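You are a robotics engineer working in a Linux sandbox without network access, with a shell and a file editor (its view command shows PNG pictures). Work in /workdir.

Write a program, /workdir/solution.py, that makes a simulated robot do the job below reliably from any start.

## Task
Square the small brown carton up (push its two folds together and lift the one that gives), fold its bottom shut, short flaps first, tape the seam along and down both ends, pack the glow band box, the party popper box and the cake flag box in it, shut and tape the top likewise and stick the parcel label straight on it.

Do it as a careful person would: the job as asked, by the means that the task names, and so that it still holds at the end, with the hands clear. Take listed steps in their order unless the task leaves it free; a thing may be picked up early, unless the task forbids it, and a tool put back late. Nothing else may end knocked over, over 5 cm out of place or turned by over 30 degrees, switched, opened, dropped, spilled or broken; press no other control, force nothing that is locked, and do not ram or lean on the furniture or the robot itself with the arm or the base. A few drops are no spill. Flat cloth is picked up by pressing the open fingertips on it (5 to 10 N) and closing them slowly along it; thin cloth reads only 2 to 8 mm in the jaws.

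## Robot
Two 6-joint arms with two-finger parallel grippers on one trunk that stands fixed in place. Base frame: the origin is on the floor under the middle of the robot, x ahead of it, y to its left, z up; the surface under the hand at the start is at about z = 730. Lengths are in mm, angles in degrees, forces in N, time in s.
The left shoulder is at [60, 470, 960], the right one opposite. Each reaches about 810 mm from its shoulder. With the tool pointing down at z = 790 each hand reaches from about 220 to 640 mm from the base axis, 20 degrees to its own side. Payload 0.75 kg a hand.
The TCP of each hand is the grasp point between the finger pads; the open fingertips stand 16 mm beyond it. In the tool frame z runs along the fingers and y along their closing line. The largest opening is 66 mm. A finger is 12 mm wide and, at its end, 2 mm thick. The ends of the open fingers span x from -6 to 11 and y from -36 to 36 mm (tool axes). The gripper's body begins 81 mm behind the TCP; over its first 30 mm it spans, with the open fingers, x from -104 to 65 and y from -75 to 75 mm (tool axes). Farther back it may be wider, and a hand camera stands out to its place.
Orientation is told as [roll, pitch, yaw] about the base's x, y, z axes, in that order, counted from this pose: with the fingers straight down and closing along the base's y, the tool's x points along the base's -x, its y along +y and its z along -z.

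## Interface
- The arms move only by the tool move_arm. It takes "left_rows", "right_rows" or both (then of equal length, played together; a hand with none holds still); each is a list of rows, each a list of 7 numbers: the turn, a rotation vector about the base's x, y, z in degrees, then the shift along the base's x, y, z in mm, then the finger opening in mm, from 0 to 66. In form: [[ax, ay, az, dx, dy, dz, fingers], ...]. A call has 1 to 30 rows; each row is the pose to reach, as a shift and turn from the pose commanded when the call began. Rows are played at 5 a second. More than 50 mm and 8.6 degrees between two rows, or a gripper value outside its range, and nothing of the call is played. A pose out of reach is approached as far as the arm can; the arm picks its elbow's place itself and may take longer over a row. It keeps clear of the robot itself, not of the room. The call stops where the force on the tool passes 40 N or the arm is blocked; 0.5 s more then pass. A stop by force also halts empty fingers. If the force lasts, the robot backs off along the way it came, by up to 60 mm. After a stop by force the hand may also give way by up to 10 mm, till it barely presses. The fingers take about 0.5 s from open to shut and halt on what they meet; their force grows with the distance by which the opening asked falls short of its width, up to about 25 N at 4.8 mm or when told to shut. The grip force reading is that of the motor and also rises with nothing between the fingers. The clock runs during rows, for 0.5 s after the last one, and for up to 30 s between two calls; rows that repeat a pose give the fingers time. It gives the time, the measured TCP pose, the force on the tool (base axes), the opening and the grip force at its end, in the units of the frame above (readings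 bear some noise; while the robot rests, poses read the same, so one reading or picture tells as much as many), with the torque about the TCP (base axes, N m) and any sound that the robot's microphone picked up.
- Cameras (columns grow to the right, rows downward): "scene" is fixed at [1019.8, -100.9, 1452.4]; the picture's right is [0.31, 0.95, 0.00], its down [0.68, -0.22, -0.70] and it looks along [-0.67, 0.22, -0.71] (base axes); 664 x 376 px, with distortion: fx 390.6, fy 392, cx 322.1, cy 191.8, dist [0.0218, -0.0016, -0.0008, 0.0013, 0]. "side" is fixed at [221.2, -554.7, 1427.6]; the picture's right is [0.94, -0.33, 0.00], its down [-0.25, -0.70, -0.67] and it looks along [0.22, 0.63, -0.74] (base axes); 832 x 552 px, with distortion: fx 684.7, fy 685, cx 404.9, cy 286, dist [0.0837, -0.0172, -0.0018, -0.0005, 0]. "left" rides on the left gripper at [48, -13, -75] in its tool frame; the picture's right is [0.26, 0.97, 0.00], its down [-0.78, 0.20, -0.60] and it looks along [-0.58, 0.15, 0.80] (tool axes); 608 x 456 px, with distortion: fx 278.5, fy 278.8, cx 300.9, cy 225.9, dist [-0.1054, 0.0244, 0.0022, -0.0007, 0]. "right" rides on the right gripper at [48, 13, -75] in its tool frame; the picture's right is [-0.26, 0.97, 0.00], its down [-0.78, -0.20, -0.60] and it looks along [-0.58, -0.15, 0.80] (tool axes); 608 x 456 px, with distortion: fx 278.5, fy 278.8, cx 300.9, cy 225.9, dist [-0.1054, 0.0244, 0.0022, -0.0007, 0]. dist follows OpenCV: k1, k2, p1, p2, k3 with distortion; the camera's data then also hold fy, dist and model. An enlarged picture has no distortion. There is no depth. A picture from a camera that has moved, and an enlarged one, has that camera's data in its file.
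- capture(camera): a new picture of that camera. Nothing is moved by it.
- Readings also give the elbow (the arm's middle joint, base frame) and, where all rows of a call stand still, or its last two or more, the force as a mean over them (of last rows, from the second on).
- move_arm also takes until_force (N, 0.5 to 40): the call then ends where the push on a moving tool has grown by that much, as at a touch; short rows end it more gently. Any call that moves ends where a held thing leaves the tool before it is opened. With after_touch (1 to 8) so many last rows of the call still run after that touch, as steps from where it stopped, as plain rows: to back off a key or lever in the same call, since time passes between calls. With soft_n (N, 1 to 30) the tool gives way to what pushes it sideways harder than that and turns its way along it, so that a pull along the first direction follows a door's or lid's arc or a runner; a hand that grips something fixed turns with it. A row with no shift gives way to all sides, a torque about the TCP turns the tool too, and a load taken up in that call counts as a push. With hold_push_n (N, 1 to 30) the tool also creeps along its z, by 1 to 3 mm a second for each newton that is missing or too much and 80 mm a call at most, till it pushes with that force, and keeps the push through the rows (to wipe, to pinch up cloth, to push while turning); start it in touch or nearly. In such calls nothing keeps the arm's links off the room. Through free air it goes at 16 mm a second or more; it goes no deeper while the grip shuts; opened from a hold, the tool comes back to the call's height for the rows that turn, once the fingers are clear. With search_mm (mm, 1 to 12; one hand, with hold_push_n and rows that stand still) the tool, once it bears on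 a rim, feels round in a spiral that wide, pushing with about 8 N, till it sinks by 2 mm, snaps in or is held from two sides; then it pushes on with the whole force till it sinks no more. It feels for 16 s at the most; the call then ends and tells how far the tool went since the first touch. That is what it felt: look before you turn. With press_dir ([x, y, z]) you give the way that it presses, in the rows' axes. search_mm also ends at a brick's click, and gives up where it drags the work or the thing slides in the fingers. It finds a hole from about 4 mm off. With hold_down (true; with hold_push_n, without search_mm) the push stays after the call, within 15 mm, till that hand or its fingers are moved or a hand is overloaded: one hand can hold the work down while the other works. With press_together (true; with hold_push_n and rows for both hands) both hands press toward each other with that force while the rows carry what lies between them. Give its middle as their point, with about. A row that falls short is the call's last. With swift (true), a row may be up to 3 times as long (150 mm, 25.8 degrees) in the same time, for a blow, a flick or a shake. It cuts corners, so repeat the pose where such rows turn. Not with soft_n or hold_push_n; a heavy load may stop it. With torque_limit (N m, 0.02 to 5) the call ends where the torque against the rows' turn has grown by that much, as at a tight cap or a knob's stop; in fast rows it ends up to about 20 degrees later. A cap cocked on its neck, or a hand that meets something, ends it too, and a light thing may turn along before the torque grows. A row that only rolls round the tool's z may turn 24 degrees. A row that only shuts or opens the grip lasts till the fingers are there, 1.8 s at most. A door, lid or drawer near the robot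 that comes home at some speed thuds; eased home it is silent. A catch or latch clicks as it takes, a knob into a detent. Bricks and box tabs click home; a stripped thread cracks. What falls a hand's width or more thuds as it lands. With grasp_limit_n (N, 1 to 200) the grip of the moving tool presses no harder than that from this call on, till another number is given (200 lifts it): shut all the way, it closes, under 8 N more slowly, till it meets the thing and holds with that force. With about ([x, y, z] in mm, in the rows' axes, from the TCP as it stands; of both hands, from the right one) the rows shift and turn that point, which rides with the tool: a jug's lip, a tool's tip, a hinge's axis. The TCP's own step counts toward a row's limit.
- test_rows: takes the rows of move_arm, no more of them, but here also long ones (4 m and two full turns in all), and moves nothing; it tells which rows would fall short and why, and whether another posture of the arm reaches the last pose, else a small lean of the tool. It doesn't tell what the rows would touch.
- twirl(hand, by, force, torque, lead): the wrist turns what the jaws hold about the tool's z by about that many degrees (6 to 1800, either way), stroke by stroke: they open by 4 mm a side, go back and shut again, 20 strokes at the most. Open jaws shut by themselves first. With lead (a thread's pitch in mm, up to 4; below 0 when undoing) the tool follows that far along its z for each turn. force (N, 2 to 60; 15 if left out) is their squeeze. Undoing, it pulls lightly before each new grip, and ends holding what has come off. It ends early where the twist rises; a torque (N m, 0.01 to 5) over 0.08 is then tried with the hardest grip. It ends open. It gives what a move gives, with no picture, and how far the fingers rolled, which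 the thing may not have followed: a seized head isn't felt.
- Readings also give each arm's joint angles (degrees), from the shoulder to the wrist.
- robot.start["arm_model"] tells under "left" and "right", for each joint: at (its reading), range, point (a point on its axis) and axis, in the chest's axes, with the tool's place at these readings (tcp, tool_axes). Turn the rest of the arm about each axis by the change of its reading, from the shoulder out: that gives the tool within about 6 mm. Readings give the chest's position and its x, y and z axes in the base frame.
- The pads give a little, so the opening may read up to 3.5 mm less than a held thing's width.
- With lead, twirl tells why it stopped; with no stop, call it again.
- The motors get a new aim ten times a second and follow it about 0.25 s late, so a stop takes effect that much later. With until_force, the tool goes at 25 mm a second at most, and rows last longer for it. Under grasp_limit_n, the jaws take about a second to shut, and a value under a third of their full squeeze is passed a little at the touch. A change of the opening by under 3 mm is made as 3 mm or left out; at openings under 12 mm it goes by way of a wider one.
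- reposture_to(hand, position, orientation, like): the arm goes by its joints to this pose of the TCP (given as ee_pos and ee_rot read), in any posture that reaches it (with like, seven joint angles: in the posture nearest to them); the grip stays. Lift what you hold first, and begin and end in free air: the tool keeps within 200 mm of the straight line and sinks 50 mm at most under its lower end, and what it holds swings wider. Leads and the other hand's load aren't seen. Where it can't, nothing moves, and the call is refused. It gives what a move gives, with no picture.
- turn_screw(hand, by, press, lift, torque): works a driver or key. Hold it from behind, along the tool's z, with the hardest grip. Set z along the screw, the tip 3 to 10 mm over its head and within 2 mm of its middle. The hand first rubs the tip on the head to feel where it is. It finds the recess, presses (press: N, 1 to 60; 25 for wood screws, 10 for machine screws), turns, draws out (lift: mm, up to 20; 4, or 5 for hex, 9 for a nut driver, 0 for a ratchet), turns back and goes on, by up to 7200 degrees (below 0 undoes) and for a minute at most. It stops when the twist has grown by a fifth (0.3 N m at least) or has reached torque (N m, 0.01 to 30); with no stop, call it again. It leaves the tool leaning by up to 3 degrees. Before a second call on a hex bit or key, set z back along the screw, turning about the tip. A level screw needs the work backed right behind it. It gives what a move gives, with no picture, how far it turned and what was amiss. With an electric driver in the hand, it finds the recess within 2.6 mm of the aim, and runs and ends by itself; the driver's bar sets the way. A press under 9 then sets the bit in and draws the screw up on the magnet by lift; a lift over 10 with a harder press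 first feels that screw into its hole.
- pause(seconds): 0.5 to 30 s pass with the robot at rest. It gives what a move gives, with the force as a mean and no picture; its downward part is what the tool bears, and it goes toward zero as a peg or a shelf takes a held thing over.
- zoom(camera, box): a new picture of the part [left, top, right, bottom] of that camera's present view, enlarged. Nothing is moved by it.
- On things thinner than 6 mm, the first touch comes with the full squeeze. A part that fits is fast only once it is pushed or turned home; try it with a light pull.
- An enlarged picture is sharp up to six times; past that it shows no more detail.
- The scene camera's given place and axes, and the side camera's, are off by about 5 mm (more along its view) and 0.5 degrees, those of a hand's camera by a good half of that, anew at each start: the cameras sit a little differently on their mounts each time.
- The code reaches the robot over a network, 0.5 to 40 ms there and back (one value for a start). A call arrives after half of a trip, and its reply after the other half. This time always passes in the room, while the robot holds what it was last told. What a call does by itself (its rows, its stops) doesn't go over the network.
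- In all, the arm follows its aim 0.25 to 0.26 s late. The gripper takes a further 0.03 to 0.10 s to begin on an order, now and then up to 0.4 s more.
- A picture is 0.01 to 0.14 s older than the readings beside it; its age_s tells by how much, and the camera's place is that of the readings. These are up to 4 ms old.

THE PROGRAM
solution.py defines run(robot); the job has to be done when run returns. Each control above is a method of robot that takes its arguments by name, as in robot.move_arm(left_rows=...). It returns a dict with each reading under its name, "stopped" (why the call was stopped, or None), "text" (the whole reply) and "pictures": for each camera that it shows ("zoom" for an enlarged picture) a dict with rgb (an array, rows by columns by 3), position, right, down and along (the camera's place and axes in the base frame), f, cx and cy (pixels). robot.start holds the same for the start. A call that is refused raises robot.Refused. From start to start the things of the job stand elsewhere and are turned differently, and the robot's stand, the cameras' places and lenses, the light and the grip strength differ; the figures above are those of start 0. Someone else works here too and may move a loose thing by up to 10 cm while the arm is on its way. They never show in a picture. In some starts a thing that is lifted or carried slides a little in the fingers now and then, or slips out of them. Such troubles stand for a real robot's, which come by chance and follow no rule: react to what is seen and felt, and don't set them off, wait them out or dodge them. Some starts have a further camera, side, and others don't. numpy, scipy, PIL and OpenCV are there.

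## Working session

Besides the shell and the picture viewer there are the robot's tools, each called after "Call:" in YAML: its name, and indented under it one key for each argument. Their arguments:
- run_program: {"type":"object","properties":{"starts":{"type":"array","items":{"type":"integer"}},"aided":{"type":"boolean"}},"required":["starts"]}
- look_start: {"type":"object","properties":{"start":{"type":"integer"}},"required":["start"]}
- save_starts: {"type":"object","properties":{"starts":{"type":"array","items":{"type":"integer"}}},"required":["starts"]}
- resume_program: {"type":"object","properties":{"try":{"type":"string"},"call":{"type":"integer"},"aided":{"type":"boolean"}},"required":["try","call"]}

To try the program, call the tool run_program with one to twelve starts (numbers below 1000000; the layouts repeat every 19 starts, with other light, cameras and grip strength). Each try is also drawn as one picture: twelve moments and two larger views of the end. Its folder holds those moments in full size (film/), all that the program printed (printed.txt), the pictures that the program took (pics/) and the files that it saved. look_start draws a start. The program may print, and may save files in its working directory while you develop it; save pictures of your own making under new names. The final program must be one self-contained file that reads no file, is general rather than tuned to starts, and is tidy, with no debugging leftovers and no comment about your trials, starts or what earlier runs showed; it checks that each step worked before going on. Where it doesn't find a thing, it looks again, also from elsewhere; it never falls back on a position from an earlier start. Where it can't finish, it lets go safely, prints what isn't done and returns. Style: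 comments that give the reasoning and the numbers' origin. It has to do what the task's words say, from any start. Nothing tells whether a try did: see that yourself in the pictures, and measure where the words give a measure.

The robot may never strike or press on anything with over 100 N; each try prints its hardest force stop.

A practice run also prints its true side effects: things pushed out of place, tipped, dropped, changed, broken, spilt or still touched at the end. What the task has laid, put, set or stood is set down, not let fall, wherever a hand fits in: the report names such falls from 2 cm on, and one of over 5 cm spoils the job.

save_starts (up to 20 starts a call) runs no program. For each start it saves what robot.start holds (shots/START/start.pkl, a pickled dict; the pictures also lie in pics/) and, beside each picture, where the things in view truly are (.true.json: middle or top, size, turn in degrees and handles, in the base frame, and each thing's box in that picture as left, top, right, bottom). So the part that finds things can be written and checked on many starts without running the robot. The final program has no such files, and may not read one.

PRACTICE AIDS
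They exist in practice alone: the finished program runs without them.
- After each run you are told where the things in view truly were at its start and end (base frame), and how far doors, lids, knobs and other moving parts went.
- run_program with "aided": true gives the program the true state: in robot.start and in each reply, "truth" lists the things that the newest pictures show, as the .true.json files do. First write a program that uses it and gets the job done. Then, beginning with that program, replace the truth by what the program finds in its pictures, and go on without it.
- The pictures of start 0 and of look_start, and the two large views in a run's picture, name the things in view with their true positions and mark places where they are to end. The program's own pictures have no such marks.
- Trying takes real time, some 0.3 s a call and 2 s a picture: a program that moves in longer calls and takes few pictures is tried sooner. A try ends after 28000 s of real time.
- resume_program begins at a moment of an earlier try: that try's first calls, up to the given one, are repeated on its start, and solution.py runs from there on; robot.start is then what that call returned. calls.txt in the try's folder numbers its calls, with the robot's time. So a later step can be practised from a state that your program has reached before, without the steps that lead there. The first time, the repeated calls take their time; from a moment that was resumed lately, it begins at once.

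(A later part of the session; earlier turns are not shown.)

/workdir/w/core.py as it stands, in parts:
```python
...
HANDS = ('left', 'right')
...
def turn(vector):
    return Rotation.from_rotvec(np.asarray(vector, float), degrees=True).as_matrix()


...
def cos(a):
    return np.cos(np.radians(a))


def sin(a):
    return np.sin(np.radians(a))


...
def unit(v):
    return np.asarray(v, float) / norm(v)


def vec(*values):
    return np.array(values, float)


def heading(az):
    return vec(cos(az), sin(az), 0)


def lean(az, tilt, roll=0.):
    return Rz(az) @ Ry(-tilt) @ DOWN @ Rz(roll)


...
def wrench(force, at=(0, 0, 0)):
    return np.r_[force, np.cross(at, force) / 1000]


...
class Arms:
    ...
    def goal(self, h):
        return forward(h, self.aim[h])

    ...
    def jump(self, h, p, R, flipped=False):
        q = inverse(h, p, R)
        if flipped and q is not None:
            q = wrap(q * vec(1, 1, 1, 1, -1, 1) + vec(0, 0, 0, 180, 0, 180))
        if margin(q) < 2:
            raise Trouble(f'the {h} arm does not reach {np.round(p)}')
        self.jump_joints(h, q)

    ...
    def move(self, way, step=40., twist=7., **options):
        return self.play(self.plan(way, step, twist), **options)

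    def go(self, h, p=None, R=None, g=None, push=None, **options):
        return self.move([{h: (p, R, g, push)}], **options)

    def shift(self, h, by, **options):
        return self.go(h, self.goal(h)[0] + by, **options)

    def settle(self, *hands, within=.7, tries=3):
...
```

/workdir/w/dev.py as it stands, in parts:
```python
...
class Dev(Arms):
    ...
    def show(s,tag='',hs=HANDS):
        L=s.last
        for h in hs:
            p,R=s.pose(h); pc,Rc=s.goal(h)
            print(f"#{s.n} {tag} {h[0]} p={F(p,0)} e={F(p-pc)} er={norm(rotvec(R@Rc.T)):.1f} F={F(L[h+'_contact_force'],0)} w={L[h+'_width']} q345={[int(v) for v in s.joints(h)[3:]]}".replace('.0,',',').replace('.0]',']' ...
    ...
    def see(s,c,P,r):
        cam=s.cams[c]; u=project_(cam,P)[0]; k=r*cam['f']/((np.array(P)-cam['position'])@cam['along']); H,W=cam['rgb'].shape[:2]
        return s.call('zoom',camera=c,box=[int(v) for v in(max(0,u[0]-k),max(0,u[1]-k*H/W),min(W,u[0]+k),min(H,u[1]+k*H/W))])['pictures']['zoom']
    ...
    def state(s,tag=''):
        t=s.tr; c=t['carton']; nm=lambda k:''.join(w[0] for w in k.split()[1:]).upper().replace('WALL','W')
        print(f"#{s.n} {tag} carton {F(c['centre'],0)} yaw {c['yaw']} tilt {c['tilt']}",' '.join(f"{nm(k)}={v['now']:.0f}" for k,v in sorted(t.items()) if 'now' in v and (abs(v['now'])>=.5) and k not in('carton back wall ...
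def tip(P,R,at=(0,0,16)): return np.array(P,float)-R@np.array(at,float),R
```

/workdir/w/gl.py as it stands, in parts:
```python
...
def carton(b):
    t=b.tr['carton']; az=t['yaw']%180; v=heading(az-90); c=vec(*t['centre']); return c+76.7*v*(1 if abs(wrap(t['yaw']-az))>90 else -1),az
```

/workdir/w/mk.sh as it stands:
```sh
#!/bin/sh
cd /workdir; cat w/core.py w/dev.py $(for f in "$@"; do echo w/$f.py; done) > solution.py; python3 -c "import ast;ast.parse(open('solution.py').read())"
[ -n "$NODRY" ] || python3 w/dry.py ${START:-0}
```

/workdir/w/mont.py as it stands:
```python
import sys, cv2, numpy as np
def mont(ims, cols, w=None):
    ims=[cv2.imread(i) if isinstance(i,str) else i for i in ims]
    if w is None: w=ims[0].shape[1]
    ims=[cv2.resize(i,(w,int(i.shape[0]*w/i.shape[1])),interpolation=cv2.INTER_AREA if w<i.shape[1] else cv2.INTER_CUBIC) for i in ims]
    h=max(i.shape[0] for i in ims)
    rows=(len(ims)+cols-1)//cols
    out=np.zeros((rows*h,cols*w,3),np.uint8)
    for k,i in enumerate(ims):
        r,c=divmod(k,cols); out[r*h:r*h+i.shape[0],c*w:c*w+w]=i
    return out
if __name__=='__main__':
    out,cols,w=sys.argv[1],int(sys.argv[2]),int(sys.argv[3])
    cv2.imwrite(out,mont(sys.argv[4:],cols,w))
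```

Call:
resume_program:
  try: "032_start0"
  call: 84
  aided: true

```text
start 0: the program ran to its end; ended at 169 s after 31 calls; force stops 2, the hardest at 40 N; side effects: ship carton front bottom is still touched; ship carton back bottom is still touched; picture: runs/054_start0/film.png
truly, at the start (base frame, mm): small brown carton middle [415.0, 80.0, 732.0], turned -111.0 degrees; glow band box middle [407.0, -246.0, 757.0], turned -5.0 degrees; small brown carton inside top [373.0, 96.0, 808.0], turned -111.0 degrees; party popper box middle [438.0, 362.0, 760.0], turned -93.0 degrees; cake flag box middle [353.0, 366.0, 755.0], turned -93.0 degrees; parcel label middle [553.0, 355.0, 814.0], turned -93.0 degrees; small brown carton back wall middle [361.0, -60.0, 741.0], turned to 178.0 degrees (shut 90.0, open 0.0); small brown carton right wall middle [348.0, -93.0, 734.0], turned to 2.0 degrees (shut 90.0, open 0.0); small brown carton back bottom flap middle [278.0, -28.0, 741.0], turned to 0.0 degrees (shut 90.0, open 0.0); small brown carton back top flap middle [444.0, -92.0, 741.0], turned to 0.0 degrees (shut 90.0, open 0.0); small brown carton right bottom flap middle [269.0, -62.0, 734.0], turned to -0.0 degrees (shut 90.0, open 0.0); small brown carton right top flap middle [427.0, -124.0, 734.0], turned to -0.0 degrees (shut 90.0, open 0.0); order board middle [478.0, 360.0, 734.0], turned -93.0 degrees; label feeder middle [579.0, 354.0, 776.0], turned -93.0 degrees; yellow birthday t-shirt middle [400.0, 619.0, 758.0], its own corners (two of the hem, then the upper outer ends) [[337.0, 637.0, 732.0], [366.0, 550.0, 732.0], [396.0, 523.0, 731.0], [356.0, 701.0, 731.0]], the middle of its top edge [500.0, 598.0,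 732.0], 20% lying open; small brown carton front bottom flap middle [332.0, 112.0, 732.0], turned to 0.0 degrees (shut 90.0, open 0.0)
truly, at the end (base frame, mm): small brown carton middle [342.0, 60.0, 856.0], turned -67.0 degrees; glow band box middle [407.0, -246.0, 757.0], turned -5.0 degrees; small brown carton inside top [413.0, 91.0, 901.0], turned -67.0 degrees; party popper box middle [438.0, 362.0, 760.0], turned -93.0 degrees; cake flag box middle [353.0, 366.0, 755.0], turned -93.0 degrees; parcel label middle [553.0, 355.0, 814.0], turned -93.0 degrees; small brown carton back bottom flap middle [479.0, 116.0, 945.0], turned to 8.5 degrees (shut 90.0, open 0.0); small brown carton front bottom flap middle [358.0, 67.0, 941.0], turned to 27.4 degrees (shut 90.0, open 0.0); small brown carton back wall middle [485.0, 118.0, 856.0], turned to 91.5 degrees (shut 90.0, open 0.0); small brown carton left bottom flap middle [383.0, 156.0, 906.0], turned to 86.5 degrees (shut 90.0, open 0.0); small brown carton right bottom flap middle [444.0, 21.0, 909.0], turned to 81.1 degrees (shut 90.0, open 0.0); small brown carton left wall middle [369.0, 192.0, 856.0], turned to 88.5 degrees (shut 90.0, open 0.0); small brown carton right wall middle [458.0, -13.0, 856.0], turned to 88.5 degrees (shut 90.0, open 0.0); small brown carton back top flap middle [484.0, 118.0, 768.0], turned to 1.1 degrees (shut 90.0, open 0.0); small brown carton front top flap middle [341.0, 60.0, 768.0], turned to -1.9 degrees (shut 90.0, open 0.0); small brown carton left top flap middle [369.0, 192.0, 772.0], turned to -0.0 degrees (shut 90.0, open 0.0)
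truly, parts that move: small brown carton back wall turns from 90 (shut) to 0 (open) degrees: 178 at the start, 91.5 to 178 on the way, 91.5 at the end; small brown carton right wall turns from 90 (shut) to 0 (open) degrees: 2 at the start, 2 to 88.5 on the way, 88.5 at the end; small brown carton back bottom flap turns from 90 (shut) to 0 (open) degrees: 0 at the start, -4.3 to 8.6 on the way, 8.5 at the end; small brown carton back top flap turns from 90 (shut) to 0 (open) degrees: 0 at the start, -1.6 to 7.2 on the way, 1.1 at the end; small brown carton right bottom flap turns from 90 (shut) to 0 (open) degrees: -0 at the start, -0 to 122.9 on the way, 81.1 at the end; small brown carton right top flap turns from 90 (shut) to 0 (open) degrees: -0 at the start, -0 to -0 on the way, 0 at the end; small brown carton front bottom flap turns from 90 (shut) to 0 (open) degrees: 0 at the start, 0 to 47.9 on the way, 27.4 at the end; small brown carton left bottom flap turns from 90 (shut) to 0 (open) degrees: 64.9 at the start, 64.9 to 122.6 on the way, 86.5 at the end
```

```bash
cd /workdir; cat runs/054_start0/log.txt; python3 w/mont.py w/m1.png 4 400 $(ls runs/054_start0/pics/*zoom.png | tail -n 8)
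```

```text
#95 tilted carton [341.0, 27.0, 856.0] yaw -82.0 tilt 90 BBF=-4 BTF=7 FBF=48 FTF=2 LBF=122 LW=87 RBF=95 RW=87
#95 tilted l p=[460,117,902] e=[-1.1,0.7,-3.5] er=0.7 F=[6,-4,14] w=65.0 q345=[59,47,-98]
#95 tilted r p=[388,-55,932] e=[-1.1,5.6,10.8] er=8.6 F=[-12,-3,19] w=12.2 q345=[69,91,-55]
#97 back carton [338.0, 27.0, 856.0] yaw -82.0 tilt 90 BBF=-1 BTF=4 FBF=25 FTF=2 LBF=122 LW=87 RBF=84 RW=87
#97 back l p=[456,115,901] e=[-4.5,-1.4,-4.4] er=0.9 F=[1,-3,15] w=66.0 q345=[59,48,-98]
#97 back r p=[361,-58,946] e=[-0.9,3.3,0] er=0.4 F=[-2,-1,-5] w=65.8 q345=[62,74,-64]
#99 off carton [332.0, 60.0, 856.0] yaw -82.0 tilt 90 BBF=-1 BTF=1 FBF=23 FTF=2 LBF=88 LW=87 RBF=77 RW=87
#99 off l p=[458,189,992] e=[0,2.3,-3] er=0.4 F=[0,-0,-6] w=66.0 q345=[52,61,-93]
#99 off r p=[361,-129,1007] e=[-0.8,2.3,-0.2] er=0.5 F=[10,4,0] w=65.8 q345=[54,65,-78]
[407.95356087  70.67457684 856.        ] 98.0
#106 0.3 carton [336.0, 56.0, 856.0] yaw -68.0 tilt 90 BBF=1 FBF=26 LBF=88 LW=87 RBF=78 RW=87
#106 0.3 l p=[495,123,962] e=[31.6,34,-5.7] er=4.0 F=[28,10,1] w=0.0 q345=[55,50,-81]
#106 0.3 r p=[357,63,976] e=[-13,5.5,17.3] er=1.4 F=[-22,-21,11] w=0.0 q345=[44,50,-69]
#107 STOPPED stopped in row 6 (left hand): the arm was blocked; the commanded pose is now the measured one
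#108 0.6 carton [341.0, 59.0, 856.0] yaw -66.0 tilt 90 BBF=2 FBF=24 FTF=-0 LBF=88 LW=88 RBF=78 RW=88
#108 0.6 l p=[496,135,963] e=[0,0,0] er=0.0 F=[3,0,1] w=0.0 q345=[49,43,-79]
#108 0.6 r p=[361,67,977] e=[0,0,0] er=0.0 F=[6,7,5] w=0.0 q345=[41,53,-66]
#109 STOPPED stopped in row 15 (left hand): the arm was blocked; the commanded pose is now the measured one
#110 1 carton [340.0, 58.0, 856.0] yaw -65.0 tilt 90 BBF=4 BTF=-0 FBF=25 FTF=0 LBF=87 LW=88 RBF=80 RW=88
#110 1 l p=[493,135,959] e=[0,0,0] er=0.0 F=[3,-1,1] w=0.0 q345=[46,42,-76]
#110 1 r p=[360,67,976] e=[0,0,0] er=0.0 F=[-1,-1,0] w=0.0 q345=[41,52,-66]
#111 STOPPED stopped in row 5 (right hand): the force on the tool passed its limit at 40 N (the readings are from after the stop); the commanded pose is now the measured one
#113 press carton [339.0, 58.0, 856.0] yaw -65.0 tilt 90 BBF=6 BTF=-2 FBF=26 FTF=2 LBF=87 LW=88 RBF=80 RW=88
#113 press l p=[492,137,950] e=[0.4,0.3,0.2] er=0.1 F=[-0,2,-2] w=0.0 q345=[47,39,-75]
#113 press r p=[359,67,976] e=[-0.1,-0,-0] er=0.1 F=[-1,-1,0] w=0.0 q345=[41,52,-67]
#114 STOPPED stopped in row 8 (right hand): the force on the tool passed its limit at 40 N (the readings are from after the stop); the commanded pose is now the measured one
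#115 off carton [342.0, 60.0, 856.0] yaw -67.0 tilt 90 BBF=8 BTF=1 FBF=27 FTF=-2 LBF=86 LW=88 RBF=81 RW=88
#115 off l p=[494,136,949] e=[0,0,0] er=0.0 F=[8,-2,3] w=0.0 q345=[45,40,-76]
#115 off r p=[364,69,976] e=[0,0,0] er=0.0 F=[7,7,4] w=0.0 q345=[41,52,-66]
```

View /workdir/w/m1.png

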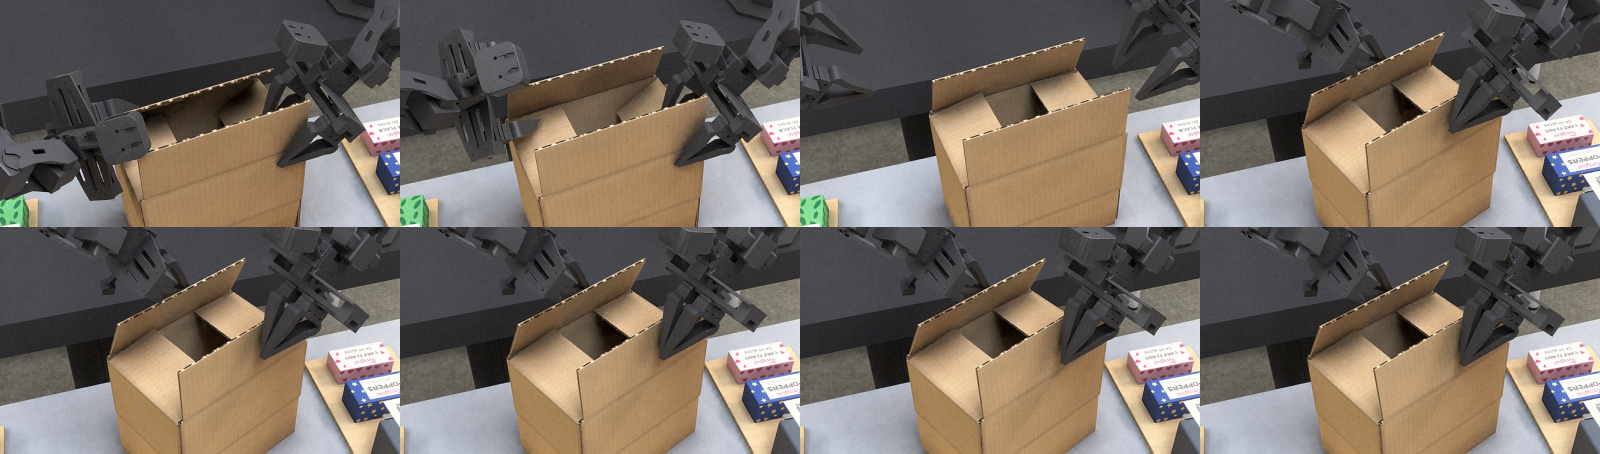

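```bash
cd /workdir
cat > w/sh.py <<'E'
SIDE={'left':1,'right':-1}
def handR(h,az,lam,th,far=False):
    s=SIDE[h]; w=heading(az-90)*(1 if far else -1)      # outward across the long flap
    R=turn(np.cross(w,Z)*th)@lean(az+90+90*s,lam); return s,w,R,np.sign(R[:,1]@w)
def shut(b,c,az,st,look):
    u=heading(az); H=vec(c[0],c[1],c[2]+50.3)
    def edge(h,sa,up=0,out=0,f=0,th=0,fl=0,over=None):
        s,w,R,o=handR(h,az,56,th); n=w*cos(th)+Z*sin(th); P=H+s*u*(110+out)+(up-1)*Z+w*(76.7-sa)
        g=66 if over is None else min(66,(H+76.7*w-P)@n+1.75-12-over); K=vec(15.2,-o*(g/2+12),-17)
        return {h:(P-R@K,R,g,wrench(-f*Z,R@K)+wrench(-fl*n,R@vec(0,o*g/2,0)))}
    both=lambda *a,**k:{**edge('left',*a,**k),**edge('right',*a,**k)}
    def withdraw(h):
        p,R=b.goal(h); g=b.grip[h]; p=p+8*Z
        b.move([{h:(p-3*Z,R,g+12,np.zeros(3))},{h:(p-65*R[:,2],R,g+16)}],step=10)
    for h in HANDS: b.jump(h,*edge(h,52,90,70)[h][:2])
    b.move([both(54,46,50),both(54,46,3)],step=15); b.move([both(74,44)]); b.settle(*HANDS)
    b.move([both(74,10,f=3),both(74,0,f=7),both(74,0,f=13)],step=6)
    b.move([both(74,f=13,th=a,fl=np.interp(a,[0,40],[1,3]),over=np.interp(a,[0,40,62],[0,5,10])) for a in(10,20,30,40,50,56,62)],step=6,twist=4); st('tilted')
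    withdraw('right'); st('right out')
    c,az=look(); u=heading(az); H=vec(c[0],c[1],c[2]+50.3)
    def press(a,r,f=0,up=0):
        s,w,R,o=handR('right',az,22,(a-90)*.6); n=w*cos(a)+Z*sin(a)
        return {'right':(*tip(H-25*u+w*(76.7-r*sin(a))+Z*(r*cos(a)+up)+1.75*n,R,(7,0,16)),0,-f*unit(n+Z))}
    b.go('right',b.goal('right')[0]+70*Z); b.move([press(55,52,up=60),press(55,52,up=10)],step=25); b.move([press(60,52,3),press(72,52,7)],step=5); st('over')
    withdraw('left'); st('left out')
    b.move([press(80,52,10),press(90,52,20)],step=5); st('near 90')
    def far(a,f=0,out=0,up=0):
        s,w,R,o=handR('left',az,np.interp(a,[30,90],[35,22]),0,True); n=w*cos(a)+Z*sin(a); r=np.interp(a,[0,90],[55,43])
        return {'left':(*tip(H+80*u+w*(76.7-r*sin(a))+Z*(r*cos(a)+up)+(1.75+out)*n,R,(7,o*33,16)),66,-f*n)}
    b.go('left',b.goal('left')[0]+70*Z); b.move([far(0,0,20,60),far(0,0,15)],step=25)
    b.move([far(a,np.interp(a,[0,40,90],[1,6,14])) for a in range(0,91,10)],step=6); st('far 90')
    b.move([{'left':(*tip(H+80*u+1.7*Z,lean(az+180,22),(7,0,16)),66,-20*Z)}],step=6)
    b.move([press(90,52),press(90,52,up=20)],step=8); b.shift('right',-100*u+100*Z); st('held')
E
cat > w/e31.py <<'E'
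def run(robot):
    b=Dev(robot,resume=('032_start0',84)); c=vec(396,27,856); az=92
    def st(t):
        b.see('scene',c+70*Z,260); b.state(t); b.show(t)
        if b.last['text'] and abs(b.tr['carton']['yaw']+88)>12: raise SystemExit
    try: shut(b,c,az,st,lambda:carton(b) if b.last['text'] else (c,az))
    except SystemExit: pass
E
w/mk.sh gl sh e31
```

```text
  call 104 close {'hands': -12}
  call 106 close {'hands': -12}
  call 107 close {'hands': -12}
dry ok 25
```

```bash
cd /workdir; python3 - <<'E'
s=open('w/sh.py').read()
s=s.replace("H-25*u+w","H-35*u+w").replace("np.interp(a,[30,90],[35,22]),0,True","35,0,True")
s=s.replace("""    b.move([{'left':(*tip(H+80*u+1.7*Z,lean(az+180,22),(7,0,16)),66,-20*Z)}],step=6)
    b.move([press(90,52),press(90,52,up=20)],step=8); b.shift('right',-100*u+100*Z); st('held')""","""    hold=lambda l:{'left':(*tip(H+80*u+1.7*Z,lean(az+180,l),(7,0,16)),66,-20*Z)}
    b.move([hold(35),press(90,52),press(90,52,up=20)],step=8); b.shift('right',-100*u+100*Z); b.move([hold(22)]); st('held')""")
open('w/sh.py','w').write(s)
E
w/mk.sh gl sh e31
```

```text
dry ok 25
```

Call:
resume_program:
  try: "032_start0"
  call: 84
  aided: true

```text
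start 0: the program ran to its end; ended at 162 s after 28 calls; force stops 0; side effects: ship carton back bottom is still touched; ship carton front bottom is still touched; picture: runs/055_start0/film.png
truly, at the start (base frame, mm): small brown carton middle [415.0, 80.0, 732.0], turned -111.0 degrees; glow band box middle [407.0, -246.0, 757.0], turned -5.0 degrees; small brown carton inside top [373.0, 96.0, 808.0], turned -111.0 degrees; party popper box middle [438.0, 362.0, 760.0], turned -93.0 degrees; cake flag box middle [353.0, 366.0, 755.0], turned -93.0 degrees; parcel label middle [553.0, 355.0, 814.0], turned -93.0 degrees; small brown carton back wall middle [361.0, -60.0, 741.0], turned to 178.0 degrees (shut 90.0, open 0.0); small brown carton right wall middle [348.0, -93.0, 734.0], turned to 2.0 degrees (shut 90.0, open 0.0); small brown carton back bottom flap middle [278.0, -28.0, 741.0], turned to 0.0 degrees (shut 90.0, open 0.0); small brown carton back top flap middle [444.0, -92.0, 741.0], turned to 0.0 degrees (shut 90.0, open 0.0); small brown carton right bottom flap middle [269.0, -62.0, 734.0], turned to -0.0 degrees (shut 90.0, open 0.0); small brown carton right top flap middle [427.0, -124.0, 734.0], turned to -0.0 degrees (shut 90.0, open 0.0); order board middle [478.0, 360.0, 734.0], turned -93.0 degrees; label feeder middle [579.0, 354.0, 776.0], turned -93.0 degrees; yellow birthday t-shirt middle [400.0, 619.0, 758.0], its own corners (two of the hem, then the upper outer ends) [[337.0, 637.0, 732.0], [366.0, 550.0, 732.0], [396.0, 523.0, 731.0], [356.0, 701.0, 731.0]], the middle of its top edge [500.0, 598.0, 732.0], 20% lying open; small brown carton front bottom flap middle [332.0, 112.0, 732.0], turned to 0.0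 degrees (shut 90.0, open 0.0)
truly, at the end (base frame, mm): small brown carton middle [338.0, 28.0, 856.0], turned -85.0 degrees; glow band box middle [407.0, -246.0, 757.0], turned -5.0 degrees; small brown carton inside top [414.0, 35.0, 901.0], turned -85.0 degrees; party popper box middle [438.0, 362.0, 760.0], turned -93.0 degrees; cake flag box middle [353.0, 366.0, 755.0], turned -93.0 degrees; parcel label middle [553.0, 355.0, 814.0], turned -93.0 degrees; small brown carton left bottom flap middle [407.0, 105.0, 903.0], turned to 90.0 degrees (shut 90.0, open 0.0); small brown carton left wall middle [406.0, 143.0, 856.0], turned to 87.4 degrees (shut 90.0, open 0.0); small brown carton front bottom flap middle [376.0, 32.0, 907.0], turned to 89.8 degrees (shut 90.0, open 0.0); small brown carton back bottom flap middle [453.0, 31.0, 907.0], turned to 90.3 degrees (shut 90.0, open 0.0); small brown carton back wall middle [491.0, 35.0, 856.0], turned to 92.6 degrees (shut 90.0, open 0.0); small brown carton right bottom flap middle [422.0, -42.0, 903.0], turned to 90.0 degrees (shut 90.0, open 0.0); small brown carton left top flap middle [406.0, 143.0, 772.0], turned to -0.0 degrees (shut 90.0, open 0.0); small brown carton right wall middle [424.0, -80.0, 856.0], turned to 87.4 degrees (shut 90.0, open 0.0); small brown carton front top flap middle [337.0, 28.0, 768.0], turned to -0.7 degrees (shut 90.0, open 0.0); small brown carton back top flap middle [490.0, 34.0, 768.0], turned to 1.7 degrees (shut 90.0, open 0.0)
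truly, parts that move: small brown carton back wall turns from 90 (shut) to 0 (open) degrees: 178 at the start, 91.9 to 178 on the way, 92.6 at the end; small brown carton right wall turns from 90 (shut) to 0 (open) degrees: 2 at the start, 2 to 88.1 on the way, 87.4 at the end; small brown carton back bottom flap turns from 90 (shut) to 0 (open) degrees: 0 at the start, 0 to 90.3 on the way, 90.3 at the end; small brown carton back top flap turns from 90 (shut) to 0 (open) degrees: 0 at the start, -0.4 to 12 on the way, 1.7 at the end; small brown carton right bottom flap turns from 90 (shut) to 0 (open) degrees: -0 at the start, -0 to 114.8 on the way, 90 at the end; small brown carton right top flap turns from 90 (shut) to 0 (open) degrees: -0 at the start, -0 to -0 on the way, -0 at the end; small brown carton front bottom flap turns from 90 (shut) to 0 (open) degrees: 0 at the start, 0 to 90.3 on the way, 89.8 at the end; small brown carton left bottom flap turns from 90 (shut) to 0 (open) degrees: 64.9 at the start, 64.9 to 114.1 on the way, 90 at the end
```

```bash
cd /workdir; cat runs/055_start0/log.txt; python3 w/mont.py w/m1.png 4 400 $(ls runs/055_start0/pics/*zoom.png | tail -n 8)
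```

```text
#94 tilted carton [339.0, 28.0, 856.0] yaw -88.0 tilt 90 FBF=60 FTF=-9 LBF=89 LW=88 RBF=86 RW=88
#94 tilted l p=[385,116,925] e=[1.5,1.6,1.4] er=0.3 F=[-4,4,15] w=14.0 q345=[75,83,-63]
#94 tilted r p=[391,-61,927] e=[1.6,0,3.1] er=0.9 F=[-10,-6,15] w=13.5 q345=[75,83,-56]
#96 right out carton [340.0, 28.0, 856.0] yaw -88.0 tilt 90 FBF=59 FTF=-10 LBF=89 LW=88 RBF=86 RW=88
#96 right out l p=[386,115,926] e=[2.1,1.3,1.5] er=0.4 F=[-4,4,17] w=14.8 q345=[75,83,-63]
#96 right out r p=[424,-111,951] e=[0.2,2.5,1.6] er=0.3 F=[-4,-0,-5] w=30.8 q345=[71,91,-53]
#100 over carton [340.0, 28.0, 856.0] yaw -87.0 tilt 90 BTF=12 FBF=70 FTF=-9 LBF=89 LW=87 RBF=88 RW=87
#100 over l p=[386,115,925] e=[2.1,1.4,0.9] er=0.4 F=[-2,2,14] w=13.2 q345=[75,83,-62]
#100 over r p=[383,-6,943] e=[-3.5,-0.9,2] er=0.6 F=[-10,-11,5] w=0.0 q345=[7,52,-45]
#102 left out carton [342.0, 27.0, 856.0] yaw -87.0 tilt 90 BTF=12 FBF=72 FTF=-3 LBF=89 LW=87 RBF=88 RW=87
#102 left out l p=[413,170,948] e=[-0.9,0.5,-1.2] er=0.3 F=[-2,-1,-6] w=30.2 q345=[70,91,-60]
#102 left out r p=[384,-6,943] e=[-2.3,-1.2,1.6] er=0.8 F=[-7,-7,5] w=0.0 q345=[8,52,-45]
#104 near 90 carton [341.0, 27.0, 856.0] yaw -87.0 tilt 90 BTF=12 FBF=90 FTF=-2 LBF=90 LW=87 RBF=90 RW=87
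#104 near 90 l p=[414,170,949] e=[-0.2,0.9,-0.7] er=0.4 F=[0,-1,-5] w=30.2 q345=[70,91,-60]
#104 near 90 r p=[390,-6,928] e=[-3.5,-1.4,2.9] er=0.6 F=[-10,-12,14] w=0.0 q345=[16,63,-48]
#108 far 90 carton [338.0, 28.0, 856.0] yaw -85.0 tilt 90 BBF=90 BTF=4 FBF=90 FTF=-1 LBF=90 LW=87 RBF=90 RW=87
#108 far 90 l p=[410,115,927] e=[-4.4,1.4,2] er=0.8 F=[-1,2,18] w=65.5 q345=[38,48,-76]
#108 far 90 r p=[388,-3,928] e=[-4.8,1.2,2.7] er=0.9 F=[-4,-3,14] w=0.0 q345=[17,63,-48]
#112 held carton [338.0, 28.0, 856.0] yaw -85.0 tilt 90 BBF=90 BTF=2 FBF=90 FTF=-1 LBF=90 LW=87 RBF=90 RW=87
#112 held l p=[410,112,927] e=[-3.9,1.5,2] er=0.7 F=[-6,6,14] w=65.5 q345=[19,57,-58]
#112 held r p=[394,-103,1046] e=[-3,1.2,0.8] er=0.6 F=[10,8,3] w=0.0 q345=[17,76,-53]
```

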